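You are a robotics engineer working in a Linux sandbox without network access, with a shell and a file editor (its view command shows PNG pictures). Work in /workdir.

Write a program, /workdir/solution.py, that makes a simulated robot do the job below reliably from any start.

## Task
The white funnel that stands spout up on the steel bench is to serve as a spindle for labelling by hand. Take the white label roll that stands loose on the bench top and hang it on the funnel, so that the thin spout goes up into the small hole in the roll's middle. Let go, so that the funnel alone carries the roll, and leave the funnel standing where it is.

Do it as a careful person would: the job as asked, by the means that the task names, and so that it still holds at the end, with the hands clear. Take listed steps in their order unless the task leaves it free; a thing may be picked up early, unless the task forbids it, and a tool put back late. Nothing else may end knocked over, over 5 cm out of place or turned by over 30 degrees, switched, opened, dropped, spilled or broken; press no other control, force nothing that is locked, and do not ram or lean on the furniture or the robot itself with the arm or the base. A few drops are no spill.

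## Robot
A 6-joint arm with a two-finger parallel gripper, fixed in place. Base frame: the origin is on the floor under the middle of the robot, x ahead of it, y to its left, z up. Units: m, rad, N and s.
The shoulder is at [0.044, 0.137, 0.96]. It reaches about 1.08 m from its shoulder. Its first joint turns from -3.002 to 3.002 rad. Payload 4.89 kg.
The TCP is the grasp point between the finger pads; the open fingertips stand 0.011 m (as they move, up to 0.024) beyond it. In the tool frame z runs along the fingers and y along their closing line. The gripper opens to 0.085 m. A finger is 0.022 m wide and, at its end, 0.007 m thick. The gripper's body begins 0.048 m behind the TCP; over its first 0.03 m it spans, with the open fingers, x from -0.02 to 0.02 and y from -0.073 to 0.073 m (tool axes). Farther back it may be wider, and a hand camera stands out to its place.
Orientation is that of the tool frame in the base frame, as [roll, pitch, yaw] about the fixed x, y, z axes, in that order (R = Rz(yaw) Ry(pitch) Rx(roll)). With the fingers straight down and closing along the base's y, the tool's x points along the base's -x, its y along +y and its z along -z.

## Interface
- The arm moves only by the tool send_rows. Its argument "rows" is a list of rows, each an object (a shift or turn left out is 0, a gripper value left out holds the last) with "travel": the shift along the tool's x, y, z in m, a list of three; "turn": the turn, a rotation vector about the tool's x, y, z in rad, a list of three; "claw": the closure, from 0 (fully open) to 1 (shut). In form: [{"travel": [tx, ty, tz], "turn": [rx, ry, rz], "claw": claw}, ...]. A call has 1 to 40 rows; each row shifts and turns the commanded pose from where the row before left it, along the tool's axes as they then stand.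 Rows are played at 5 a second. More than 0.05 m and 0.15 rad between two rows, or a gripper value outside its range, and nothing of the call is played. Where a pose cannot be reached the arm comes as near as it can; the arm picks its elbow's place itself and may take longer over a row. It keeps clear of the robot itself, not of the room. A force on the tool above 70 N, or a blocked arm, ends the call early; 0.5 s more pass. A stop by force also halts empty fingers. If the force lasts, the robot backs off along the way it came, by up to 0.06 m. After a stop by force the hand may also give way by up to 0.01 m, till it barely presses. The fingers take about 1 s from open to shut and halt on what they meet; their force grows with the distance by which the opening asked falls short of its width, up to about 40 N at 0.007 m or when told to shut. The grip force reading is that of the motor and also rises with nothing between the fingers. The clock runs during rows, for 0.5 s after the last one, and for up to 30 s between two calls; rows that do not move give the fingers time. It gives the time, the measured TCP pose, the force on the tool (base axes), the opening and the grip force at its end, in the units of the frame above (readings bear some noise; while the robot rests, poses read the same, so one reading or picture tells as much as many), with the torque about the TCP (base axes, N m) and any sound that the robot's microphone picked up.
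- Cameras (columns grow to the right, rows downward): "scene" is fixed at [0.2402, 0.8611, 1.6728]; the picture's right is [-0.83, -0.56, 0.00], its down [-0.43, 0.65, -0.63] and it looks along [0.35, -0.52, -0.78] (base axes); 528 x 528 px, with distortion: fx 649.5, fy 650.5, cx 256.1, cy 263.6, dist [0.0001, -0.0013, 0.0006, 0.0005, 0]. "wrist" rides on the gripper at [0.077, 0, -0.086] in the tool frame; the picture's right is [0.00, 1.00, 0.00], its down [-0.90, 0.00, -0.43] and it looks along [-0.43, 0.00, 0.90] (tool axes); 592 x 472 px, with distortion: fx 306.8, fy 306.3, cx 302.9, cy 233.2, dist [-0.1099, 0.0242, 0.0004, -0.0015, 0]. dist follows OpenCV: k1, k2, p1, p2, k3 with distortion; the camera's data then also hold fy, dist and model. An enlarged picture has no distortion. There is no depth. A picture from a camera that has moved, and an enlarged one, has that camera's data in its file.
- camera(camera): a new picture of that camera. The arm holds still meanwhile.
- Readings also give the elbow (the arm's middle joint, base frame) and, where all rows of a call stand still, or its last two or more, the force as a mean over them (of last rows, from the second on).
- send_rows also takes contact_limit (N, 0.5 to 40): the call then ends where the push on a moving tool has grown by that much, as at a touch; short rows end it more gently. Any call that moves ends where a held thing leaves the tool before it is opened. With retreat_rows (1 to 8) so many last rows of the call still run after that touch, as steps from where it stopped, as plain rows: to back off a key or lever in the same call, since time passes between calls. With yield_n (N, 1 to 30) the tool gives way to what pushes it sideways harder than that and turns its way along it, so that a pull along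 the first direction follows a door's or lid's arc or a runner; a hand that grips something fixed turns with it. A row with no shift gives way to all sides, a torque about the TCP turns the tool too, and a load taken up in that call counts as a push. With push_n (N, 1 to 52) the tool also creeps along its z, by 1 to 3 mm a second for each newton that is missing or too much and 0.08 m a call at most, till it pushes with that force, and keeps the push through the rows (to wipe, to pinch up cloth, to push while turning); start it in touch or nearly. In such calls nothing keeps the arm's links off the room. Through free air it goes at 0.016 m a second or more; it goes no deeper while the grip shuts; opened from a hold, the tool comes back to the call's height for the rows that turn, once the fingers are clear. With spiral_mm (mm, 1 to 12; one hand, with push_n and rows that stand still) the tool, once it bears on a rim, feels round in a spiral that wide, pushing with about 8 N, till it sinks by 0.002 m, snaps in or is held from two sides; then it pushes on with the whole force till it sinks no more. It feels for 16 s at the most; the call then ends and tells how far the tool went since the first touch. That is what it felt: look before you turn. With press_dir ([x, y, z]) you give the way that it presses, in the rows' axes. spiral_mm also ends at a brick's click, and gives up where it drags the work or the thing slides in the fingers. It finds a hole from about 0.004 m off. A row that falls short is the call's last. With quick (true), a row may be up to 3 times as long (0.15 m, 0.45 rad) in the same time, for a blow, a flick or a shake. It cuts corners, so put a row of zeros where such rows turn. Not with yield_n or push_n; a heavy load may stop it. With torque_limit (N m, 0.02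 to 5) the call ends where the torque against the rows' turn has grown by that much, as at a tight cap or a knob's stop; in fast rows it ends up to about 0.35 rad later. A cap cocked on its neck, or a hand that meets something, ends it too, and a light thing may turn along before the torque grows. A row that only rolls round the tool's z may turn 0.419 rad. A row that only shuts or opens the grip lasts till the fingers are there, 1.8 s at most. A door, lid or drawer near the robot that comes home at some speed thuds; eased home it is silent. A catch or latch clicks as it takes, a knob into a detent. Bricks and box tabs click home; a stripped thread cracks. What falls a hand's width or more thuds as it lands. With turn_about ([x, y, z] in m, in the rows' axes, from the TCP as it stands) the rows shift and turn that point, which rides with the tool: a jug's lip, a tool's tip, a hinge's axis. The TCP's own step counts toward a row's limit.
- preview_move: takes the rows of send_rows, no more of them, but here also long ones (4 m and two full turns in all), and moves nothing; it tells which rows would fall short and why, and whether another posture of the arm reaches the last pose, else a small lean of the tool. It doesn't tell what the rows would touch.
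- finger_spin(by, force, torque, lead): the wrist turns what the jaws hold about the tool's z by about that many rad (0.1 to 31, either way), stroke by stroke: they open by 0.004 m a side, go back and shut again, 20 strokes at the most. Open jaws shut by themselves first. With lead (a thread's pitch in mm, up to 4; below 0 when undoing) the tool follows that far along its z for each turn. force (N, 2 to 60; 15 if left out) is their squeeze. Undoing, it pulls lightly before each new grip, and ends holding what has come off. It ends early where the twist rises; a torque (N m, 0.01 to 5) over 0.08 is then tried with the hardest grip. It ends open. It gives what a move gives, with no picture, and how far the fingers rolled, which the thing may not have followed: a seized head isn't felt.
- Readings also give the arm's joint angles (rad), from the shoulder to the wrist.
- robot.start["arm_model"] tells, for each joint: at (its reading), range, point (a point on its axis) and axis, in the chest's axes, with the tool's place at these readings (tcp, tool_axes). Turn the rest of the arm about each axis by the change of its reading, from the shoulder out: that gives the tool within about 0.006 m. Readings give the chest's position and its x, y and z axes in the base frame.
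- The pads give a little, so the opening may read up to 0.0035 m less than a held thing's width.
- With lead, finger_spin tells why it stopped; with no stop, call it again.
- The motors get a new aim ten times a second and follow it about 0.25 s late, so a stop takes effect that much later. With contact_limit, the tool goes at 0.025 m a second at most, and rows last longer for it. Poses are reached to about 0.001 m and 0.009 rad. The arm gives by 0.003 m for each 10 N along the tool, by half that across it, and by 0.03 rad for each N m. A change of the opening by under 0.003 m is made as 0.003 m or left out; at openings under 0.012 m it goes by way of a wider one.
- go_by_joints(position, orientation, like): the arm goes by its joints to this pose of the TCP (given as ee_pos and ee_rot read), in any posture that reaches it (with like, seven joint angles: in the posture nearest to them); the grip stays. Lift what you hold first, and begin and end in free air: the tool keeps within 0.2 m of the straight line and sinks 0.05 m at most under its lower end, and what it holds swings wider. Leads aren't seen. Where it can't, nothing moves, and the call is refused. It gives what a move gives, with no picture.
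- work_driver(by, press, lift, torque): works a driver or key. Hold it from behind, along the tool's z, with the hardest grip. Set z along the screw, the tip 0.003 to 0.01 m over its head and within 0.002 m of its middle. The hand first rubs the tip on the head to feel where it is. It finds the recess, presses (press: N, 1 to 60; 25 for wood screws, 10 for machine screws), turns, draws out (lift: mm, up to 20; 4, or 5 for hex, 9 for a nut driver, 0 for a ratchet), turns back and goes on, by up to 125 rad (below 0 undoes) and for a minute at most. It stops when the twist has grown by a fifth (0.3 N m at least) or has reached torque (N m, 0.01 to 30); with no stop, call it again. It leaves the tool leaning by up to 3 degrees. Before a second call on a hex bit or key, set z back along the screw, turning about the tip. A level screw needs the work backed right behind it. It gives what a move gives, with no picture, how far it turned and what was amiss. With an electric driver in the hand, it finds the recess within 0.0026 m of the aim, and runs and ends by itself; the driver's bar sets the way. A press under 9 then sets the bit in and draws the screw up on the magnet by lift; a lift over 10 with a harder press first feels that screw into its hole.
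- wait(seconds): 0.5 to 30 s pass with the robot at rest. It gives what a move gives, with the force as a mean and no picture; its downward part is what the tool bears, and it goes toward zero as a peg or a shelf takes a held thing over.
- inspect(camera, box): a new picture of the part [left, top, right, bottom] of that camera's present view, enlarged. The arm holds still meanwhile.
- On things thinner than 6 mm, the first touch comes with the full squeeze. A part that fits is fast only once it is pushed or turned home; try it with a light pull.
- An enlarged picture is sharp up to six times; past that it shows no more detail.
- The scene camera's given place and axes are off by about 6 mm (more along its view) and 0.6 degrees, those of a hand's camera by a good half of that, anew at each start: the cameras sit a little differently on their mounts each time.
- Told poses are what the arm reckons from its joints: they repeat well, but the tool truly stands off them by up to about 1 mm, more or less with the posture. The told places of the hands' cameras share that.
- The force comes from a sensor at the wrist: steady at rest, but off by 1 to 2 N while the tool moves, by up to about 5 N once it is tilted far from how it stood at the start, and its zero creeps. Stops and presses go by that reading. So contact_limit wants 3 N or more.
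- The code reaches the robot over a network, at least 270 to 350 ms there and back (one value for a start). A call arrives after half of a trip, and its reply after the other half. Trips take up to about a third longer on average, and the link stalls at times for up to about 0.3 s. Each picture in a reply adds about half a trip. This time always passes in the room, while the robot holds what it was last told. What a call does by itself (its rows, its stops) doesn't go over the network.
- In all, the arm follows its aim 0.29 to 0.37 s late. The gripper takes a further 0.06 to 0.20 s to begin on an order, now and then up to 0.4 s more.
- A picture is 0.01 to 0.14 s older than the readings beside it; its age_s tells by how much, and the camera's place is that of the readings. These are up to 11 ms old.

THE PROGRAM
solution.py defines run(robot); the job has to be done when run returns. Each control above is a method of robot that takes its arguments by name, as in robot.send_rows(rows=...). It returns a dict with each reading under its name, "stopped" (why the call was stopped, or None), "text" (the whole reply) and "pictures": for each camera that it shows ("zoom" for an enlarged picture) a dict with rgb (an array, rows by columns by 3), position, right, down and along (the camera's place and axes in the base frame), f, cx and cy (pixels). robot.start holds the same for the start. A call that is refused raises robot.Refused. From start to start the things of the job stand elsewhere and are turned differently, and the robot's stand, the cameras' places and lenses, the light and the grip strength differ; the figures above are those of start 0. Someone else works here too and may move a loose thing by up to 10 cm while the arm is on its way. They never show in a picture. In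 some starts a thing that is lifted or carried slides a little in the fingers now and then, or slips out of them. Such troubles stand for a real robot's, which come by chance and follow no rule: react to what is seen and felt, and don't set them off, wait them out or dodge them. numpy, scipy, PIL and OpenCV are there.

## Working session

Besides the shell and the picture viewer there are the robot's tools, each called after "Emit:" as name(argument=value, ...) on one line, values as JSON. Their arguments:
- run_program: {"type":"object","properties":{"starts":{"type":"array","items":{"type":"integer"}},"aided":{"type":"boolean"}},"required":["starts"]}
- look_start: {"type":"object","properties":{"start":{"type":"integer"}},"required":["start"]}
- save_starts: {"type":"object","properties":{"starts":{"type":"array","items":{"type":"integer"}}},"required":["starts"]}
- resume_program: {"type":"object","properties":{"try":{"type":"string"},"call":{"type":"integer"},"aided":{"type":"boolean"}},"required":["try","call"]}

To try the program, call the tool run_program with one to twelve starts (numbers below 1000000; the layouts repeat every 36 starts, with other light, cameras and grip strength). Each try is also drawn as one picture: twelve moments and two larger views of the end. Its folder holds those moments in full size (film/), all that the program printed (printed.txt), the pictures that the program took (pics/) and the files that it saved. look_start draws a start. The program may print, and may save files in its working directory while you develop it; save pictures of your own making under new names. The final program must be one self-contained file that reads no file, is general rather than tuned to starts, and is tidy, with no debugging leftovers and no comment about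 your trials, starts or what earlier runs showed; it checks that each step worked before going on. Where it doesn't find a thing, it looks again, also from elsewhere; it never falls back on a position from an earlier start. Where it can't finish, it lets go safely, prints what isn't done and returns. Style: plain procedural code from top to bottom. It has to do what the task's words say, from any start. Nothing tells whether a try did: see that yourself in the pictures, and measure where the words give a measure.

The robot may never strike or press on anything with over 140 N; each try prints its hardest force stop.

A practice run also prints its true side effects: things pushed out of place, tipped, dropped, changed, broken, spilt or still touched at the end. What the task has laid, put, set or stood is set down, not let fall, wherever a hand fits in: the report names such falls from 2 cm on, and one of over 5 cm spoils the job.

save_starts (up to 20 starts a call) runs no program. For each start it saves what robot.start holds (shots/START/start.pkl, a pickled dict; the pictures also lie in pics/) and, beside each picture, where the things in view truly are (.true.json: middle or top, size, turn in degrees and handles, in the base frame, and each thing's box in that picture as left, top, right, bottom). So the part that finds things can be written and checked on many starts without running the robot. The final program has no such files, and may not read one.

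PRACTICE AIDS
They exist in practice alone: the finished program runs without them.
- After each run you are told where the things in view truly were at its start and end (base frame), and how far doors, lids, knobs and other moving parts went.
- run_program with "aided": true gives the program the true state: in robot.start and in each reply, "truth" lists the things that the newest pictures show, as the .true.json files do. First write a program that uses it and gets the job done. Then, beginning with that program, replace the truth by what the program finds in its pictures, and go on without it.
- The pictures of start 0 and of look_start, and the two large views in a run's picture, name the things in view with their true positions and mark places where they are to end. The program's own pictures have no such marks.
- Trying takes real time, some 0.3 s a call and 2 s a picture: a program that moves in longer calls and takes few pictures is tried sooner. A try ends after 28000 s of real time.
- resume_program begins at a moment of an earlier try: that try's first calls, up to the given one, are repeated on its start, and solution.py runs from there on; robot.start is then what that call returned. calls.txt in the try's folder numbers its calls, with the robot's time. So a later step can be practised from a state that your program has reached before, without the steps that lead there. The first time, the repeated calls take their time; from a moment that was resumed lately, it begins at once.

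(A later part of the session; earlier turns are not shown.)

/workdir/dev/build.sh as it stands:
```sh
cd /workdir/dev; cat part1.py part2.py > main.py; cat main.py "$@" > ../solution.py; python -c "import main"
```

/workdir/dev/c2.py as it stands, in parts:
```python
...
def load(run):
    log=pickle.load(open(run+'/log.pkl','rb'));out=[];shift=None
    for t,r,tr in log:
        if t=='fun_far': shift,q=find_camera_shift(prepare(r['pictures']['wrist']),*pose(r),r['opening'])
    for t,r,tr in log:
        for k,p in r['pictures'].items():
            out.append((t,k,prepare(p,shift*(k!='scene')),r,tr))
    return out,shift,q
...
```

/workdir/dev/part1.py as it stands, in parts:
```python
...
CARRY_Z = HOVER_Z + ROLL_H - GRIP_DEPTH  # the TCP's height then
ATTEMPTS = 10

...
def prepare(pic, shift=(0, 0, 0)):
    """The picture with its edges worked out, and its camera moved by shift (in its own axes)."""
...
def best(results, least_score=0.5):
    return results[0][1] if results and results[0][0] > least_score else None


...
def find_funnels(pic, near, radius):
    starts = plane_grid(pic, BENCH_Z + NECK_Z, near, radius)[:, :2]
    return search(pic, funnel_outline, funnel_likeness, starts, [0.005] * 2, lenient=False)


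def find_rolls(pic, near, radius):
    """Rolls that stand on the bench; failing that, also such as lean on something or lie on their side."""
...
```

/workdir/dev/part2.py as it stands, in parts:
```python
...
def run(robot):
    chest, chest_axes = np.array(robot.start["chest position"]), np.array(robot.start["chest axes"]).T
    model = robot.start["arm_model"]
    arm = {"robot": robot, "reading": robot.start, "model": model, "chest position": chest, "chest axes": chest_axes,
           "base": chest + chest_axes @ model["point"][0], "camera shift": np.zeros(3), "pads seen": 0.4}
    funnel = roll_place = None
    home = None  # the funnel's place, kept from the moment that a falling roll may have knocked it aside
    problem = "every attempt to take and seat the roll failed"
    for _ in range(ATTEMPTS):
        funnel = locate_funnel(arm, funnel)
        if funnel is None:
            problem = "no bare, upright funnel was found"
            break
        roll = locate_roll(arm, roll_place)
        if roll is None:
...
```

View /workdir/runs/025_start1019/film.png

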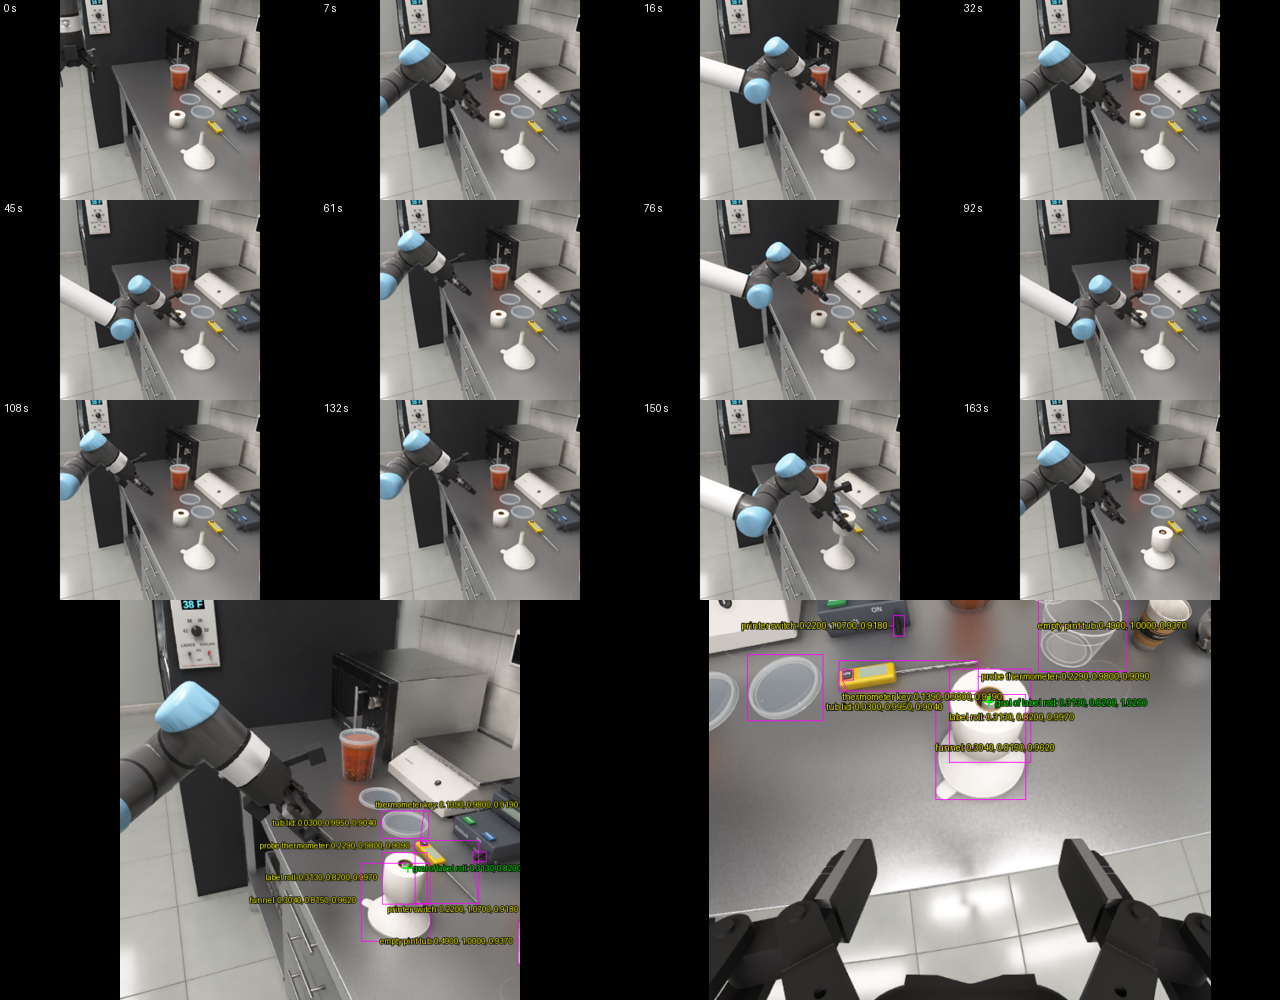

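```bash
cd /workdir/dev && cp ../solution.py final_v1.py && sh build.sh wrap.py
```

```text
(no output)
```

Emit:
run_program(starts=[1019,1020,1014,1024], aided=true)

```text
start 1019: the program ran to its end; ended at 67 s after 35 calls; force stops 0; side effects: none; picture: runs/027_start1019/film.png
truly, at the start (base frame, m): label roll middle [0.086, 0.829, 0.929], turned 97.0 degrees; funnel middle [0.305, 0.813, 0.962], turned -145.0 degrees
truly, at the end (base frame, m): label roll middle [0.313, 0.82, 0.997], turned 80.0 degrees; funnel middle [0.305, 0.814, 0.962], turned -145.0 degrees; probe thermometer middle [0.229, 0.98, 0.909], turned 0.0 degrees; thermometer key middle [0.139, 0.98, 0.919], slid to -0.0 (shut 0.0, open 0.002); empty pint tub middle [0.49, 1.0, 0.937], turned 0.0 degrees; printer switch middle [0.22, 1.07, 0.918], turned to -24.0 degrees (shut -24.0, open 24.0); tub lid middle [0.03, 0.995, 0.904], turned 0.0 degrees
truly, parts that move: thermometer key slides from 0 (shut) to 2 (open) mm: -0 at the start, -0 to -0 on the way, -0 at the end; printer switch turns from -24 (shut) to 24 (open) degrees: -24 at the start, -24 to -24 on the way, -24 at the end; print key slides from 0 (shut) to 2 (open) mm: -0 at the start, -0 to -0 on the way, -0 at the end; feed key slides from 0 (shut) to 2 (open) mm: -0 at the start, -0 to -0 on the way, -0 at the end; shop scale tare button slides from 0 (shut) to 2 (open) mm: -0 at the start, -0 to -0 on the way, -0 at the end; top bench drawer unit drawer slides from 0 (shut) to 635 (open) mm: 0 at the start, 0 to 0 on the way, 0 at the end; second bench drawer unit drawer slides from 0 (shut) to 635 (open) mm: 0 at the start, 0 to 0 on the way, 0 at the end; printer cover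 turns from 0 (shut) to 100 (open) degrees: -0 at the start, -0 to -0 on the way, -0 at the end
The roll is not in the hand; looking for it again.
Done: the roll hangs on the funnel's spout and the hand is clear.

start 1020: the program ran to its end; ended at 53 s after 24 calls; force stops 0; side effects: none; picture: runs/027_start1020/film.png
truly, at the start (base frame, m): label roll middle [0.663, 0.712, 0.929], turned -18.0 degrees; funnel middle [0.883, 0.286, 0.962], turned 138.0 degrees
truly, at the end (base frame, m): label roll middle [0.891, 0.279, 0.997], turned -50.0 degrees; funnel middle [0.884, 0.286, 0.962], turned 138.0 degrees; probe thermometer middle [0.928, 0.475, 0.909], turned -45.0 degrees; thermometer key middle [0.864, 0.539, 0.919], slid to -0.0 (shut 0.0, open 0.002)
truly, parts that move: thermometer key slides from 0 (shut) to 2 (open) mm: -0 at the start, -0 to -0 on the way, -0 at the end; shop scale tare button slides from 0 (shut) to 2 (open) mm: -0 at the start, -0 to -0 on the way, -0 at the end; print key slides from 0 (shut) to 2 (open) mm: -0 at the start, -0 to -0 on the way, -0 at the end; microwave power dial turns from 0 (shut) to 180 (open) degrees: 180 at the start, 180 to 180 on the way, 180 at the end; microwave timer dial turns from 0 (shut) to 300 (open) degrees: 0 at the start, 0 to 0 on the way, 0 at the end; feed key slides from 0 (shut) to 2 (open) mm: -0 at the start, -0 to -0 on the way, -0 at the end; printer switch turns from -24 (shut) to 24 (open) degrees: -24 at the start, -24 to -24 on the way, -24 at the end; top bench drawer unit drawer slides from 0 (shut) to 635 (open) mm: 0 at the start, 0 to 0 on the way, 0 at the end
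Done: the roll hangs on the funnel's spout and the hand is clear.

start 1014: the program ran to its end; ended at 92 s after 42 calls; force stops 0; side effects: none; picture: runs/027_start1014/film.png
truly, at the start (base frame, m): label roll middle [0.103, 0.844, 0.929], turned -34.0 degrees; funnel middle [0.468, 0.767, 0.962], turned -165.0 degrees
truly, at the end (base frame, m): label roll middle [0.478, 0.771, 0.997], turned -59.0 degrees; funnel middle [0.468, 0.768, 0.962], turned -165.0 degrees
truly, parts that move: thermometer key slides from 0 (shut) to 2 (open) mm: -0 at the start, -0 to -0 on the way, -0 at the end; print key slides from 0 (shut) to 2 (open) mm: -0 at the start, -0 to -0 on the way, -0 at the end; printer switch turns from -24 (shut) to 24 (open) degrees: -24 at the start, -24 to -24 on the way, -24 at the end; shop scale tare button slides from 0 (shut) to 2 (open) mm: -0 at the start, -0 to -0 on the way, -0 at the end; feed key slides from 0 (shut) to 2 (open) mm: -0 at the start, -0 to -0 on the way, -0 at the end; top bench drawer unit drawer slides from 0 (shut) to 635 (open) mm: 0 at the start, 0 to 0 on the way, 0 at the end; second bench drawer unit drawer slides from 0 (shut) to 635 (open) mm: 0 at the start, 0 to 0 on the way, 0 at the end
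The roll is not in the hand; looking for it again.
Done: the roll hangs on the funnel's spout and the hand is clear.

start 1024: the program ran to its end; ended at 68 s after 32 calls; force stops 0; side effects: none; picture: runs/027_start1024/film.png
truly, at the start (base frame, m): label roll middle [0.0, 0.854, 0.929], turned -92.0 degrees; funnel middle [0.422, 0.835, 0.962], turned -104.0 degrees
truly, at the end (base frame, m): label roll middle [0.424, 0.845, 0.997], turned -122.0 degrees; funnel middle [0.421, 0.836, 0.962], turned -104.0 degrees; probe thermometer middle [0.308, 1.03, 0.909], turned 0.0 degrees; thermometer key middle [0.218, 1.03, 0.919], slid to -0.0 (shut 0.0, open 0.002); empty pint tub middle [0.49, 1.05, 0.937], turned 0.0 degrees
truly, parts that move: thermometer key slides from 0 (shut) to 2 (open) mm: -0 at the start, -0 to -0 on the way, -0 at the end; shop scale tare button slides from 0 (shut) to 2 (open) mm: -0 at the start, -0 to -0 on the way, -0 at the end; print key slides from 0 (shut) to 2 (open) mm: -0 at the start, -0 to -0 on the way, -0 at the end; feed key slides from 0 (shut) to 2 (open) mm: -0 at the start, -0 to -0 on the way, -0 at the end; printer switch turns from -24 (shut) to 24 (open) degrees: -24 at the start, -24 to -24 on the way, -24 at the end; top bench drawer unit drawer slides from 0 (shut) to 635 (open) mm: 0 at the start, 0 to 0 on the way, 0 at the end; second bench drawer unit drawer slides from 0 (shut) to 635 (open) mm: 0 at the start, 0 to 0 on the way, 0 at the end
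Done: the roll hangs on the funnel's spout and the hand is clear.
```

```bash
cd /workdir/runs; cp /workdir/dev/final_v1.py /workdir/solution.py; echo 1019; grep -n -B6 -A2 "pick_up -> False" 027_start1019/lines.txt | cut -c1-200; echo 1014; head -36 027_start1014/lines.txt | cut -c1-170; echo 1024; head -34 027_start1024/lines.txt | cut -c1-170
```

```text
1019
15-pic4 {'camera': 'wrist'} [('l', [0.086, 0.829, 0.929], 0), ('f', [0.305, 0.813, 0.962], 0)]
16-   best ((0.960, [0.0855, 0.8294, 0.9581, -0.0003, 0.0001, 1.0]))[0.22, 0.13]
17-   best ((0.960, [0.0855, 0.8294, 0.9581, -0.0003, 0.0001, 1.0]))[0.22, 0.13]
18-20.8 send_rows5 [0.0856, 0.83, 0.9362] F[1.6, -0.6, 1.4] o0.0852 g0.0 None [('l', [0.086, 0.829, 0.929], 0), ('f', [0.305, 0.813, 0.962], 0)]
19-23.2 send_rows1 [0.0856, 0.8299, 0.9365] F[1.5, -0.7, 1.4] o0.0704 g36.7 None [('l', [0.086, 0.829, 0.929], 0), ('f', [0.305, 0.813, 0.962], 0)]
20-25.6 send_rows8 [0.0855, 0.8297, 1.0778] F[1.6, -0.8, 1.0] o0.042 g1.3 stopped in row 8: the held thing left the tool; th [('l', [0.086, 0.829, 0.929], 0), ('f', [0.305, 0.813, 0.962], 0)]
21:   pick_up -> False
22-27.9 send_rows1 [0.0856, 0.8296, 1.078] F[1.3, -0.5, 1.1] o0.0852 g0.1 None [('l', [0.086, 0.829, 0.929], 0), ('f', [0.305, 0.813, 0.962], 0)]
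23-29.1 send_rows1 [0.0855, 0.8296, 1.0897] F[1.8, -1.1, 0.8] o0.0852 g0.0 None [('l', [0.086, 0.829, 0.929], 0), ('f', [0.305, 0.813, 0.962], 0)]
1014
pic0 {'camera': 'scene'} [('l', [0.103, 0.844, 0.929], 0), ('f', [0.468, 0.767, 0.962], 0)]
7.3 send_rows25 [0.406, 0.6396, 1.1089] F[-0.3, -1.0, 0.6] o0.0853 g0.1 None [('l', [0.103, 0.844, 0.929], 0), ('f', [0.468, 0.767, 0.962], 0)]
pic1 {'camera': 'wrist'} [('l', [0.103, 0.844, 0.929], 0), ('f', [0.468, 0.767, 0.962], 0)]
   find_camera_shift -> ([-0.0, -0.002, -0.0045], 0.938)
   best ((0.720, [0.4765, 0.7709]))[0.48, 0.29]
pic2 {'camera': 'scene'} [('l', [0.103, 0.844, 0.929], 0), ('f', [0.468, 0.767, 0.962], 0)]
   best ((0.199, [0.07, 0.5295, 0.958, -0.0, 0.0, 1.0]))[0.19, 0.16]
17.1 send_rows25 [0.7486, 0.1211, 1.1093] F[-0.8, -0.6, 0.8] o0.0853 g0.1 None [('l', [0.103, 0.844, 0.929], 0), ('f', [0.468, 0.767, 0.962], 0)]
pic3 {'camera': 'wrist'} [('f', [0.468, 0.767, 0.962], 0)]
   best ((0.167, [1.1282, 0.2188, 0.958, 0.0, -0.0, 1.0]))[0.08, 0.07]
   best ((0.167, [1.1282, 0.2188, 0.958, 0.0, -0.0, 1.0]))[0.1, 0.09]
20.7 send_rows8 [0.6783, 0.329, 1.1092] F[-0.3, -0.9, 0.5] o0.0853 g0.0 None [('f', [0.468, 0.767, 0.962], 0)]
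pic4 {'camera': 'wrist'} [('f', [0.468, 0.767, 0.962], 0)]
   best ((0.120, [0.7351, 0.2458, 0.958, -0.0, -0.0, 1.0]))[0.08, 0.06]
   best ((0.120, [0.7351, 0.2458, 0.958, -0.0, -0.0, 1.0]))[0.11, 0.11]
24.4 send_rows8 [0.5458, 0.5034, 1.1098] F[0.1, -1.0, 0.5] o0.0853 g0.0 None [('f', [0.468, 0.767, 0.962], 0)]
pic5 {'camera': 'wrist'} [('f', [0.468, 0.767, 0.962], 0)]
   best ((0.111, [0.6312, 0.4503, 0.958, -0.0, 0.0, 1.0]))[0.07, 0.07]
   best ((0.111, [0.6312, 0.4503, 0.958, -0.0, 0.0, 1.0]))[0.11, 0.07]
28.1 send_rows8 [0.3667, 0.6291, 1.1091] F[0.2, -1.1, 0.8] o0.0853 g0.0 None [('f', [0.468, 0.767, 0.962], 0)]
pic6 {'camera': 'wrist'} [('l', [0.103, 0.844, 0.929], 0), ('f', [0.468, 0.767, 0.962], 0)]
   best ((0.889, [0.0995, 0.8433, 0.958, 0.0001, -0.0, 1.0]))[0.07, 0.06]
   best ((0.889, [0.0995, 0.8433, 0.958, 0.0001, -0.0, 1.0]))[0.07, 0.06]
   plan_grasp -> ([0.0995, 0.8433, 0.936], 0.140, 0.733)
32.8 send_rows14 [0.0997, 0.8427, 1.0804] F[0.2, -0.9, 0.7] o0.0853 g0.1 None [('l', [0.103, 0.844, 0.929], 0), ('f', [0.468, 0.767, 0.962], 0)]
34.5 send_rows3 [0.0997, 0.8435, 0.9965] F[0.3, -0.8, 0.9] o0.0853 g0.0 None [('l', [0.103, 0.844, 0.929], 0), ('f', [0.468, 0.767, 0.962], 0)]
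pic7 {'camera': 'wrist'} [('l', [0.103, 0.844, 0.929], 0), ('f', [0.468, 0.767, 0.962], 0)]
   best ((0.926, [0.1027, 0.8434, 0.958, -0.0, 0.0002, 1.0]))[0.25, 0.18]
   best ((0.926, [0.1027, 0.8434, 0.958, -0.0, 0.0002, 1.0]))[0.25, 0.18]
38.6 send_rows5 [0.1024, 0.8428, 0.9361] F[0.6, -0.8, 0.9] o0.0853 g0.1 None [('l', [0.103, 0.844, 0.929], 0), ('f', [0.468, 0.767, 0.962], 0)]
41.0 send_rows1 [0.1024, 0.8429, 0.9362] F[0.1, -0.7, 0.8] o0.0699 g38.6 None [('l', [0.103, 0.844, 0.929], 0), ('f', [0.468, 0.767, 0.962], 0)]
43.0 send_rows8 [0.103, 0.8429, 1.0537] F[0.4, -1.1, 1.0] o0.0455 g1.2 stopped in row 6: the held thing left the tool; th [('l', [0.103, 0.843, 0.929], 0), ('f', [0.468, 
   pick_up -> False
45.4 send_rows1 [0.103, 0.8429, 1.0539] F[0.4, -0.8, 0.7] o0.0853 g0.0 None [('l', [0.103, 0.843, 0.929], 0), ('f', [0.468, 0.767, 0.962], 0)]
47.4 send_rows5 [0.1047, 0.8298, 1.1183] F[0.3, -0.5, 0.9] o0.0853 g0.1 None [('l', [0.103, 0.843, 0.929], 0), ('f', [0.468, 0.767, 0.962], 0)]
51.3 send_rows14 [0.4043, 0.6379, 1.1112] F[-0.1, -0.7, 1.0] o0.0853 g0.0 None [('l', [0.103, 0.843, 0.929], 0), ('f', [0.468, 0.767, 0.962], 0)]
1024
pic0 {'camera': 'scene'} [('l', [0.0, 0.854, 0.929], 0), ('f', [0.422, 0.835, 0.962], 0)]
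6.7 send_rows22 [0.3571, 0.7138, 1.1092] F[-1.5, -1.3, -0.1] o0.0852 g0.1 None [('l', [0.0, 0.854, 0.929], 0), ('f', [0.422, 0.835, 0.962], 0)]
pic1 {'camera': 'wrist'} [('l', [0.0, 0.854, 0.929], 0), ('f', [0.422, 0.835, 0.962], 0)]
   find_camera_shift -> ([0.002, -0.0029, 0.0005], 0.859)
   best ((0.773, [0.4226, 0.8465]))[0.77, 0.34]
pic2 {'camera': 'scene'} [('l', [0.0, 0.854, 0.929], 0), ('f', [0.422, 0.835, 0.962], 0)]
   best ((0.209, [0.04, 0.5188, 0.958, -0.0, 0.0, 1.0]))[0.17, 0.16]
17.4 send_rows29 [0.7491, 0.1212, 1.1095] F[-0.3, -1.4, -1.1] o0.0852 g0.1 None [('l', [0.0, 0.854, 0.929], 0), ('f', [0.422, 0.835, 0.962], 0)]
pic3 {'camera': 'wrist'} [('f', [0.422, 0.835, 0.962], 0)]
   find_camera_shift -> ([0.002, -0.0026, -0.0003], 0.953)
   best ((0.069, [0.7109, 0.2184, 0.958, -0.0, 0.0, 1.0]))[0.07, 0.06]
   best ((0.069, [0.7109, 0.2184, 0.958, -0.0, 0.0, 1.0]))[0.07, 0.06]
21.5 send_rows8 [0.6789, 0.3286, 1.1093] F[-0.3, -1.8, -0.8] o0.0852 g0.2 None [('f', [0.422, 0.835, 0.962], 0)]
pic4 {'camera': 'wrist'} [('f', [0.422, 0.835, 0.962], 0)]
   best ((0.071, [0.7153, 0.2212, 0.958, 0.0, 0.0, 1.0]))[0.07, 0.06]
   best ((0.093, [0.7038, 0.2018, 0.9637, -0.2652, -0.7214, 0.6397]))[0.09, 0.08]
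25.1 send_rows8 [0.5457, 0.5038, 1.1088] F[-1.0, -1.4, -0.8] o0.0852 g0.1 None [('f', [0.422, 0.835, 0.962], 0)]
pic5 {'camera': 'wrist'} [('f', [0.422, 0.835, 0.962], 0)]
   best ((0.089, [0.492, 0.4064, 0.958, 0.0, -0.0, 1.0]))[0.08, 0.08]
   best ((0.105, [0.6069, 0.3887, 0.9647, -0.0028, -0.7244, 0.6865]))[0.09, 0.08]
28.7 send_rows8 [0.367, 0.6284, 1.1108] F[-1.3, -1.6, -0.1] o0.0852 g0.1 None [('f', [0.422, 0.835, 0.962], 0)]
pic6 {'camera': 'wrist'} [('f', [0.422, 0.835, 0.962], 0)]
   best ((0.100, [0.3563, 0.5197, 0.958, -0.0, -0.0, 1.0]))[0.07, 0.06]
   best ((0.148, [0.2895, 0.9451, 0.9675, 0.428, 0.3166, 0.8437]))[0.1, 0.07]
32.6 send_rows8 [0.157, 0.6925, 1.1087] F[-0.8, -0.8, 0.5] o0.0852 g0.0 None [('f', [0.422, 0.835, 0.962], 0)]
pic7 {'camera': 'wrist'} [('l', [0.0, 0.854, 0.929], 0), ('f', [0.422, 0.835, 0.962], 0)]
   best ((0.939, [-0.0016, 0.8512, 0.958, 0.0001, 0.0, 1.0]))[0.61, 0.37]
   best ((0.939, [-0.0016, 0.8512, 0.958, 0.0001, 0.0, 1.0]))[0.61, 0.37]
   plan_grasp -> ([-0.0016, 0.8512, 0.936], 0.140, 0.733)
36.1 send_rows8 [-0.0015, 0.8511, 1.0787] F[-0.7, -1.0, 0.6] o0.0852 g0.1 None [('l', [0.0, 0.854, 0.929], 0), ('f', [0.422, 0.835, 0.962], 0)]
37.5 send_rows2 [-0.001, 0.8513, 0.9964] F[-1.0, -0.5, 1.6] o0.0852 g0.0 None [('l', [0.0, 0.854, 0.929], 0), ('f', [0.422, 0.835, 0.962], 0)]
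pic8 {'camera': 'wrist'} [('l', [0.0, 0.854, 0.929], 0), ('f', [0.422, 0.835, 0.962], 0)]
   best ((0.913, [-0.0004, 0.8536, 0.958, 0.0001, -0.0005, 1.0]))[0.64, 0.29]
   best ((0.913, [-0.0004, 0.8536, 0.958, 0.0001, -0.0005, 1.0]))[0.64, 0.29]
```

```bash
cd /workdir && cmp solution.py dev/final_v1.py && echo clean && python - <<'EOF'
import pickle, numpy as np
from PIL import Image
ims = []
for s in (1014, 1024):
    P = pickle.load(open(f'/workdir/runs/027_start{s}/pics.pkl', 'rb'))
    ims.append(np.hstack([np.asarray(P[i][1]['rgb']) for i in (0, 2)]))
Image.fromarray(np.vstack(ims).astype(np.uint8)).resize((800, 800)).save('/workdir/dev/hidden.png')
EOF
```

```text
clean
```

View /workdir/dev/hidden.png

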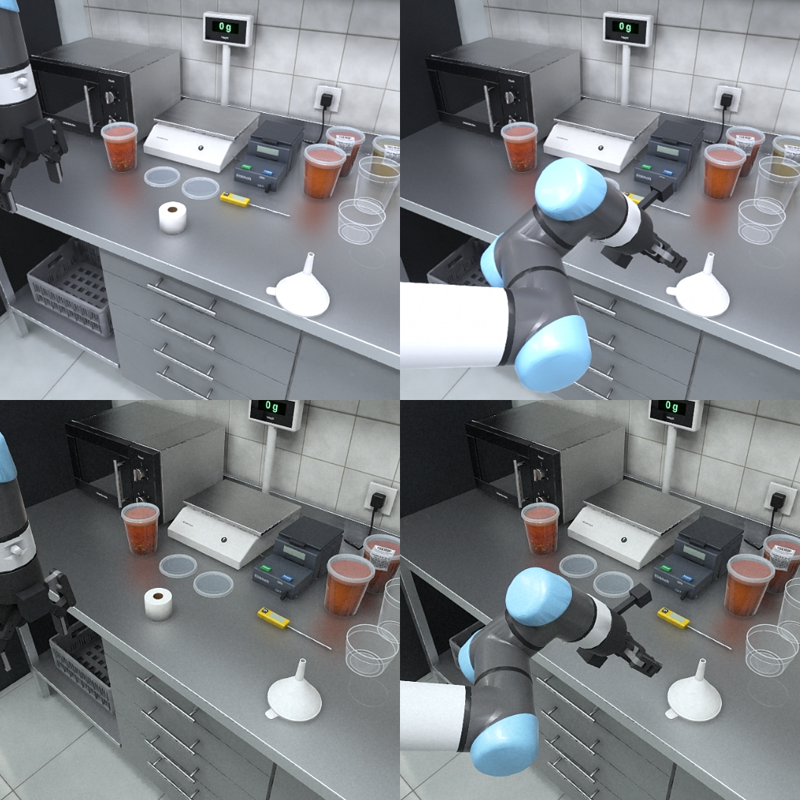

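```bash
cd /workdir/dev && python - <<'EOF'
s = open('part2.py').read()
assert s.count("    funnel = roll_place = None\n") == 1
s = s.replace("    funnel = roll_place = None\n", '''    scene = prepare(robot.start["pictures"]["scene"])
    funnel = best(find_funnels(scene, arm["base"], 1.2), 0.3)
    roll_place = best(find_rolls(scene, arm["base"], 1.2), 0.3)
''')
open('part2.py', 'w').write(s)
s = open('part1.py').read()
s = s.replace("ATTEMPTS = 10", "ATTEMPTS = 15")
open('part1.py', 'w').write(s)
EOF
sh build.sh && diff final_v1.py ../solution.py; grep -nE "open\(|pickle|truth|import " ../solution.py; sed -n '/^def run/,$p' ../solution.py
```

```text
29c29
< ATTEMPTS = 10
---
> ATTEMPTS = 15
793c793,795
<     funnel = roll_place = None
---
>     scene = prepare(robot.start["pictures"]["scene"])
>     funnel = best(find_funnels(scene, arm["base"], 1.2), 0.3)
>     roll_place = best(find_rolls(scene, arm["base"], 1.2), 0.3)
7:import cv2
8:import numpy as np
9:from scipy.spatial.transform import Rotation
def run(robot):
    chest, chest_axes = np.array(robot.start["chest position"]), np.array(robot.start["chest axes"]).T
    model = robot.start["arm_model"]
    arm = {"robot": robot, "reading": robot.start, "model": model, "chest position": chest, "chest axes": chest_axes,
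           "base": chest + chest_axes @ model["point"][0], "camera shift": np.zeros(3), "pads seen": 0.4}
    scene = prepare(robot.start["pictures"]["scene"])
    funnel = best(find_funnels(scene, arm["base"], 1.2), 0.3)
    roll_place = best(find_rolls(scene, arm["base"], 1.2), 0.3)
    home = None  # the funnel's place, kept from the moment that a falling roll may have knocked it aside
    problem = "every attempt to take and seat the roll failed"
    for _ in range(ATTEMPTS):
        funnel = locate_funnel(arm, funnel)
        if funnel is None:
            problem = "no bare, upright funnel was found"
            break
        roll = locate_roll(arm, roll_place)
        if roll is None:
            problem = "the roll was not found on the bench"
            break
        roll_place = middle(roll)
        grasp = plan_grasp(arm, roll, funnel)
        if grasp is None:
            problem = "the roll lies out of the hand's reach"
            break
        if not pick_up(arm, roll, grasp):
            print("The roll is not in the hand; looking for it again.")
            let_go(arm)
            continue

        seated, funnel = hang(arm, funnel)
        if seated:
            if home is not None and apart(funnel, home) > 0.02:
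                print("The funnel was knocked aside; sliding it back.")
                funnel = slide_funnel(arm, funnel, home)
        elif holding(arm):
            print("The roll could not be seated; setting it down.")
            set_down(arm, roll_place, funnel)
        else:
            print("The roll slipped out of the hand; looking for it again.")
            if home is None and apart(tool_pose(arm)[0], funnel) < 0.12:
                home = funnel
        roll_place = tool_pose(arm)[0]
        let_go(arm)

        if apart(roll_place, funnel) < 0.06:
            if any(hangs_on_funnel(look_at(arm, funnel, short), funnel) for short in (0.15, 0.08)):
                if home is not None and apart(funnel, home) > 0.04:
                    print("Not done: the roll hangs on the spout, but the funnel is out of its place.")
                else:
                    print("Done: the roll hangs on the funnel's spout and the hand is clear.")
                return
    rise(arm, TRAVEL_Z)
    print(f"Not done: the roll is not seen to hang on the funnel; {problem}.")
```

Emit:
run_program(starts=[2000,2001,2002,2003,2004,2005,2006,2007,2008,2009,2010,2011])

```text
start 2000: the program ran to its end; ended at 45 s after 22 calls; force stops 0; side effects: none; picture: runs/028_start2000/film.png
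truly, at the start (base frame, m): label roll middle [0.233, 0.867, 0.929], turned 43.0 degrees; funnel middle [0.485, 0.795, 0.962], turned -105.0 degrees
truly, at the end (base frame, m): label roll middle [0.489, 0.805, 0.997], turned 23.0 degrees; funnel middle [0.486, 0.795, 0.962], turned -105.0 degrees; empty pint tub middle [0.44, 1.05, 0.937], turned 0.0 degrees; probe thermometer middle [0.22, 0.957, 0.909], turned 0.0 degrees; thermometer key middle [0.13, 0.957, 0.919], slid to -0.0 (shut 0.0, open 0.002); used tasting cup middle [0.585, 1.05, 0.935], turned 0.0 degrees
truly, parts that move: thermometer key slides from 0 (shut) to 2 (open) mm: -0 at the start, -0 to -0 on the way, -0 at the end; printer switch turns from -24 (shut) to 24 (open) degrees: -24 at the start, -24 to -24 on the way, -24 at the end; feed key slides from 0 (shut) to 2 (open) mm: -0 at the start, -0 to -0 on the way, -0 at the end; print key slides from 0 (shut) to 2 (open) mm: -0 at the start, -0 to -0 on the way, -0 at the end; shop scale tare button slides from 0 (shut) to 2 (open) mm: -0 at the start, -0 to -0 on the way, -0 at the end
Done: the roll hangs on the funnel's spout and the hand is clear.

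start 2001: the program ran to its end; ended at 44 s after 21 calls; force stops 0; side effects: none; picture: runs/028_start2001/film.png
truly, at the start (base frame, m): label roll middle [-0.008, 0.806, 0.929], turned 160.0 degrees; funnel middle [0.22, 0.887, 0.962], turned -176.0 degrees
truly, at the end (base frame, m): label roll middle [0.231, 0.888, 0.997], turned 144.0 degrees; funnel middle [0.221, 0.888, 0.962], turned -176.0 degrees; thermometer key middle [0.13, 1.013, 0.919], slid to -0.0 (shut 0.0, open 0.002); probe thermometer middle [0.22, 1.013, 0.909], turned 0.0 degrees; printer switch middle [0.17, 1.07, 0.918], turned to -24.0 degrees (shut -24.0, open 24.0); feed key middle [0.155, 1.099, 0.954], slid to -0.0 (shut 0.0, open 0.002); empty pint tub middle [0.44, 1.0, 0.937], turned 0.0 degrees; tub lid middle [-0.02, 0.995, 0.904], turned 0.0 degrees; print key middle [0.085, 1.099, 0.954], slid to -0.0 (shut 0.0, open 0.002); carrot ginger soup tub middle [0.3, 1.15, 0.966], turned 10.0 degrees
truly, parts that move: thermometer key slides from 0 (shut) to 2 (open) mm: -0 at the start, -0 to -0 on the way, -0 at the end; printer switch turns from -24 (shut) to 24 (open) degrees: -24 at the start, -24 to -24 on the way, -24 at the end; feed key slides from 0 (shut) to 2 (open) mm: -0 at the start, -0 to -0 on the way, -0 at the end; print key slides from 0 (shut) to 2 (open) mm: -0 at the start, -0 to -0 on the way, -0 at the end; top bench drawer unit drawer slides from 0 (shut) to 635 (open) mm: 0 at the start, 0 to 0 on the way, 0 at the end; shop scale tare button slides from 0 (shut) to 2 (open) mm: -0 at the start, -0 to -0 on the way, -0 at the end; second bench drawer unit drawer slides from 0 (shut) to 635 (open) mm: 0 at the start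, 0 to 0 on the way, 0 at the end; printer cover turns from 0 (shut) to 100 (open) degrees: -0 at the start, -0 to -0 on the way, -0 at the end
Done: the roll hangs on the funnel's spout and the hand is clear.

start 2002: the program ran to its end; ended at 52 s after 21 calls; force stops 0; side effects: none; picture: runs/028_start2002/film.png
truly, at the start (base frame, m): label roll middle [0.554, 0.696, 0.929], turned 16.0 degrees; funnel middle [1.007, 0.224, 0.962], turned -26.0 degrees
truly, at the end (base frame, m): label roll middle [0.999, 0.228, 0.997], turned -25.0 degrees; funnel middle [1.008, 0.224, 0.962], turned -26.0 degrees; empty pint tub middle [1.16, 0.396, 0.937], turned -45.0 degrees
truly, parts that move: shop scale tare button slides from 0 (shut) to 2 (open) mm: -0 at the start, -0 to -0 on the way, -0 at the end; thermometer key slides from 0 (shut) to 2 (open) mm: -0 at the start, -0 to -0 on the way, -0 at the end; print key slides from 0 (shut) to 2 (open) mm: -0 at the start, -0 to -0 on the way, -0 at the end; printer switch turns from -24 (shut) to 24 (open) degrees: -24 at the start, -24 to -24 on the way, -24 at the end; feed key slides from 0 (shut) to 2 (open) mm: -0 at the start, -0 to -0 on the way, -0 at the end
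Done: the roll hangs on the funnel's spout and the hand is clear.

start 2003: the program ran to its end; ended at 54 s after 22 calls; force stops 0; side effects: none; picture: runs/028_start2003/film.png
truly, at the start (base frame, m): label roll middle [0.492, 0.66, 0.929], turned -41.0 degrees; funnel middle [0.904, 0.141, 0.962], turned 33.0 degrees
truly, at the end (base frame, m): label roll middle [0.895, 0.136, 0.997], turned -89.0 degrees; funnel middle [0.903, 0.142, 0.962], turned 33.0 degrees; empty pint tub middle [1.054, 0.361, 0.937], turned -45.0 degrees
truly, parts that move: shop scale tare button slides from 0 (shut) to 2 (open) mm: -0 at the start, -0 to -0 on the way, -0 at the end; print key slides from 0 (shut) to 2 (open) mm: -0 at the start, -0 to -0 on the way, -0 at the end; thermometer key slides from 0 (shut) to 2 (open) mm: -0 at the start, -0 to -0 on the way, -0 at the end; printer switch turns from -24 (shut) to 24 (open) degrees: -24 at the start, -24 to -24 on the way, -24 at the end; feed key slides from 0 (shut) to 2 (open) mm: -0 at the start, -0 to -0 on the way, -0 at the end
Done: the roll hangs on the funnel's spout and the hand is clear.

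start 2004: the program ran to its end; ended at 44 s after 22 calls; force stops 0; side effects: none; picture: runs/028_start2004/film.png
truly, at the start (base frame, m): label roll middle [0.25, 0.714, 0.929], turned 161.0 degrees; funnel middle [0.421, 0.781, 0.962], turned 98.0 degrees
truly, at the end (base frame, m): label roll middle [0.421, 0.771, 0.997], turned 150.0 degrees; funnel middle [0.42, 0.781, 0.962], turned 98.0 degrees; probe thermometer middle [0.308, 0.98, 0.909], turned 0.0 degrees; thermometer key middle [0.218, 0.98, 0.919], slid to -0.0 (shut 0.0, open 0.002); empty pint tub middle [0.49, 1.0, 0.937], turned 0.0 degrees
truly, parts that move: thermometer key slides from 0 (shut) to 2 (open) mm: -0 at the start, -0 to -0 on the way, -0 at the end; printer switch turns from -24 (shut) to 24 (open) degrees: -24 at the start, -24 to -24 on the way, -24 at the end; print key slides from 0 (shut) to 2 (open) mm: -0 at the start, -0 to -0 on the way, -0 at the end; top bench drawer unit drawer slides from 0 (shut) to 635 (open) mm: 0 at the start, 0 to 0 on the way, 0 at the end; second bench drawer unit drawer slides from 0 (shut) to 635 (open) mm: 0 at the start, 0 to 0 on the way, 0 at the end; feed key slides from 0 (shut) to 2 (open) mm: -0 at the start, -0 to -0 on the way, -0 at the end
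Done: the roll hangs on the funnel's spout and the hand is clear.

start 2005: the program ran to its end; ended at 42 s after 21 calls; force stops 0; side effects: none; picture: runs/028_start2005/film.png
truly, at the start (base frame, m): label roll middle [0.031, 0.872, 0.929], turned 19.0 degrees; funnel middle [0.193, 0.814, 0.962], turned 159.0 degrees
truly, at the end (base frame, m): label roll middle [0.202, 0.81, 0.997], turned 10.0 degrees; funnel middle [0.193, 0.814, 0.962], turned 159.0 degrees; thermometer key middle [0.195, 1.03, 0.919], slid to -0.0 (shut 0.0, open 0.002); probe thermometer middle [0.285, 1.03, 0.909], turned 0.0 degrees; tub lid middle [0.08, 1.045, 0.904], turned 0.0 degrees
truly, parts that move: thermometer key slides from 0 (shut) to 2 (open) mm: -0 at the start, -0 to -0 on the way, -0 at the end; print key slides from 0 (shut) to 2 (open) mm: -0 at the start, -0 to -0 on the way, -0 at the end; feed key slides from 0 (shut) to 2 (open) mm: -0 at the start, -0 to -0 on the way, -0 at the end; printer switch turns from -24 (shut) to 24 (open) degrees: -24 at the start, -24 to -24 on the way, -24 at the end; shop scale tare button slides from 0 (shut) to 2 (open) mm: -0 at the start, -0 to -0 on the way, -0 at the end
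Done: the roll hangs on the funnel's spout and the hand is clear.

start 2006: the program ran to its end; ended at 45 s after 22 calls; force stops 0; side effects: none; picture: runs/028_start2006/film.png
truly, at the start (base frame, m): label roll middle [0.094, 0.957, 0.929], turned -122.0 degrees; funnel middle [0.388, 0.834, 0.962], turned 1.0 degrees
truly, at the end (base frame, m): label roll middle [0.379, 0.834, 0.997], turned -138.0 degrees; funnel middle [0.389, 0.835, 0.962], turned 1.0 degrees
truly, parts that move: thermometer key slides from 0 (shut) to 2 (open) mm: -0 at the start, -0 to -0 on the way, -0 at the end; print key slides from 0 (shut) to 2 (open) mm: -0 at the start, -0 to -0 on the way, -0 at the end; printer switch turns from -24 (shut) to 24 (open) degrees: -24 at the start, -24 to -24 on the way, -24 at the end; feed key slides from 0 (shut) to 2 (open) mm: -0 at the start, -0 to -0 on the way, -0 at the end; top bench drawer unit drawer slides from 0 (shut) to 635 (open) mm: 0 at the start, 0 to 0 on the way, 0 at the end; shop scale tare button slides from 0 (shut) to 2 (open) mm: -0 at the start, -0 to -0 on the way, -0 at the end; second bench drawer unit drawer slides from 0 (shut) to 635 (open) mm: 0 at the start, 0 to 0 on the way, 0 at the end; printer cover turns from 0 (shut) to 100 (open) degrees: -0 at the start, -0 to -0 on the way, -0 at the end
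Done: the roll hangs on the funnel's spout and the hand is clear.

start 2007: the program ran to its end; ended at 43 s after 21 calls; force stops 0; side effects: none; picture: runs/028_start2007/film.png
truly, at the start (base frame, m): label roll middle [0.602, 0.656, 0.929], turned -11.0 degrees; funnel middle [0.641, 0.459, 0.962], turned -166.0 degrees
truly, at the end (base frame, m): label roll middle [0.652, 0.461, 0.997], turned -28.0 degrees; funnel middle [0.643, 0.459, 0.962], turned -166.0 degrees; thermometer key middle [0.791, 0.537, 0.919], slid to -0.0 (shut 0.0, open 0.002); probe thermometer middle [0.855, 0.473, 0.909], turned -45.0 degrees
truly, parts that move: thermometer key slides from 0 (shut) to 2 (open) mm: -0 at the start, -0 to -0 on the way, -0 at the end; shop scale tare button slides from 0 (shut) to 2 (open) mm: -0 at the start, -0 to -0 on the way, -0 at the end; print key slides from 0 (shut) to 2 (open) mm: -0 at the start, -0 to -0 on the way, -0 at the end; feed key slides from 0 (shut) to 2 (open) mm: -0 at the start, -0 to -0 on the way, -0 at the end; printer switch turns from -24 (shut) to 24 (open) degrees: -24 at the start, -24 to -24 on the way, -24 at the end; top bench drawer unit drawer slides from 0 (shut) to 635 (open) mm: 0 at the start, 0 to 0 on the way, 0 at the end; microwave timer dial turns from 0 (shut) to 300 (open) degrees: 0 at the start, 0 to 0 on the way, 0 at the end; second bench drawer unit drawer slides from 0 (shut) to 635 (open) mm: 0 at the start, 0 to 0 on the way, 0 at the end
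Done: the roll hangs on the funnel's spout and the hand is clear.

start 2008: the program ran to its end; ended at 44 s after 21 calls; force stops 0; side effects: none; picture: runs/028_start2008/film.png
truly, at the start (base frame, m): label roll middle [0.124, 0.818, 0.929], turned 50.0 degrees; funnel middle [0.37, 0.822, 0.962], turned 125.0 degrees
truly, at the end (base frame, m): label roll middle [0.376, 0.814, 0.997], turned 33.0 degrees; funnel middle [0.37, 0.822, 0.962], turned 125.0 degrees; probe thermometer middle [0.27, 0.944, 0.909], turned 0.0 degrees; thermometer key middle [0.18, 0.944, 0.919], slid to -0.0 (shut 0.0, open 0.002); empty pint tub middle [0.49, 1.0, 0.937], turned 0.0 degrees
truly, parts that move: thermometer key slides from 0 (shut) to 2 (open) mm: -0 at the start, -0 to -0 on the way, -0 at the end; print key slides from 0 (shut) to 2 (open) mm: -0 at the start, -0 to -0 on the way, -0 at the end; printer switch turns from -24 (shut) to 24 (open) degrees: -24 at the start, -24 to -24 on the way, -24 at the end; feed key slides from 0 (shut) to 2 (open) mm: -0 at the start, -0 to -0 on the way, -0 at the end; shop scale tare button slides from 0 (shut) to 2 (open) mm: -0 at the start, -0 to -0 on the way, -0 at the end
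Done: the roll hangs on the funnel's spout and the hand is clear.

start 2009: the program ran to its end; ended at 43 s after 21 calls; force stops 0; side effects: none; picture: runs/028_start2009/film.png
truly, at the start (base frame, m): label roll middle [0.126, 0.826, 0.929], turned 46.0 degrees; funnel middle [0.295, 0.842, 0.962], turned -14.0 degrees
truly, at the end (base frame, m): label roll middle [0.284, 0.845, 0.997], turned 36.0 degrees; funnel middle [0.294, 0.843, 0.962], turned -14.0 degrees; thermometer key middle [0.23, 1.02, 0.919], slid to -0.0 (shut 0.0, open 0.002); probe thermometer middle [0.32, 1.02, 0.909], turned 0.0 degrees; tub lid middle [0.08, 0.995, 0.904], turned 0.0 degrees; printer switch middle [0.27, 1.07, 0.918], turned to -24.0 degrees (shut -24.0, open 24.0); feed key middle [0.255, 1.099, 0.954], slid to -0.0 (shut 0.0, open 0.002); print key middle [0.185, 1.099, 0.954], slid to -0.0 (shut 0.0, open 0.002)
truly, parts that move: thermometer key slides from 0 (shut) to 2 (open) mm: -0 at the start, -0 to -0 on the way, -0 at the end; printer switch turns from -24 (shut) to 24 (open) degrees: -24 at the start, -24 to -24 on the way, -24 at the end; feed key slides from 0 (shut) to 2 (open) mm: -0 at the start, -0 to -0 on the way, -0 at the end; print key slides from 0 (shut) to 2 (open) mm: -0 at the start, -0 to -0 on the way, -0 at the end; shop scale tare button slides from 0 (shut) to 2 (open) mm: -0 at the start, -0 to -0 on the way, -0 at the end
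Done: the roll hangs on the funnel's spout and the hand is clear.

start 2010: the program ran to its end; ended at 44 s after 21 calls; force stops 0; side effects: none; picture: runs/028_start2010/film.png
truly, at the start (base frame, m): label roll middle [0.493, 0.581, 0.929], turned 39.0 degrees; funnel middle [0.692, 0.467, 0.962], turned -153.0 degrees
truly, at the end (base frame, m): label roll middle [0.702, 0.472, 0.997], turned 21.0 degrees; funnel middle [0.693, 0.468, 0.962], turned -153.0 degrees; thermometer key middle [0.787, 0.603, 0.919], slid to -0.0 (shut 0.0, open 0.002); probe thermometer middle [0.85, 0.54, 0.909], turned -45.0 degrees; tub lid middle [0.724, 0.753, 0.904], turned -45.0 degrees
truly, parts that move: thermometer key slides from 0 (shut) to 2 (open) mm: -0 at the start, -0 to -0 on the way, -0 at the end; shop scale tare button slides from 0 (shut) to 2 (open) mm: -0 at the start, -0 to -0 on the way, -0 at the end; print key slides from 0 (shut) to 2 (open) mm: -0 at the start, -0 to -0 on the way, -0 at the end; top bench drawer unit drawer slides from 0 (shut) to 635 (open) mm: 0 at the start, 0 to 0 on the way, 0 at the end; printer switch turns from -24 (shut) to 24 (open) degrees: -24 at the start, -24 to -24 on the way, -24 at the end; feed key slides from 0 (shut) to 2 (open) mm: -0 at the start, -0 to -0 on the way, -0 at the end; second bench drawer unit drawer slides from 0 (shut) to 635 (open) mm: 0 at the start, 0 to 0 on the way, 0 at the end
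Done: the roll hangs on the funnel's spout and the hand is clear.

start 2011: the program ran to its end; ended at 43 s after 21 calls; force stops 0; side effects: none; picture: runs/028_start2011/film.png
truly, at the start (base frame, m): label roll middle [0.053, 0.905, 0.929], turned 143.0 degrees; funnel middle [0.227, 0.818, 0.962], turned -116.0 degrees
truly, at the end (base frame, m): label roll middle [0.231, 0.827, 0.997], turned 136.0 degrees; funnel middle [0.227, 0.818, 0.962], turned -116.0 degrees; thermometer key middle [0.13, 0.955, 0.919], slid to -0.0 (shut 0.0, open 0.002); probe thermometer middle [0.22, 0.955, 0.909], turned 0.0 degrees
truly, parts that move: thermometer key slides from 0 (shut) to 2 (open) mm: -0 at the start, -0 to -0 on the way, -0 at the end; print key slides from 0 (shut) to 2 (open) mm: -0 at the start, -0 to -0 on the way, -0 at the end; printer switch turns from -24 (shut) to 24 (open) degrees: -24 at the start, -24 to -24 on the way, -24 at the end; feed key slides from 0 (shut) to 2 (open) mm: -0 at the start, -0 to -0 on the way, -0 at the end; top bench drawer unit drawer slides from 0 (shut) to 635 (open) mm: 0 at the start, 0 to 0 on the way, 0 at the end; shop scale tare button slides from 0 (shut) to 2 (open) mm: -0 at the start, -0 to -0 on the way, -0 at the end
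Done: the roll hangs on the funnel's spout and the hand is clear.
```

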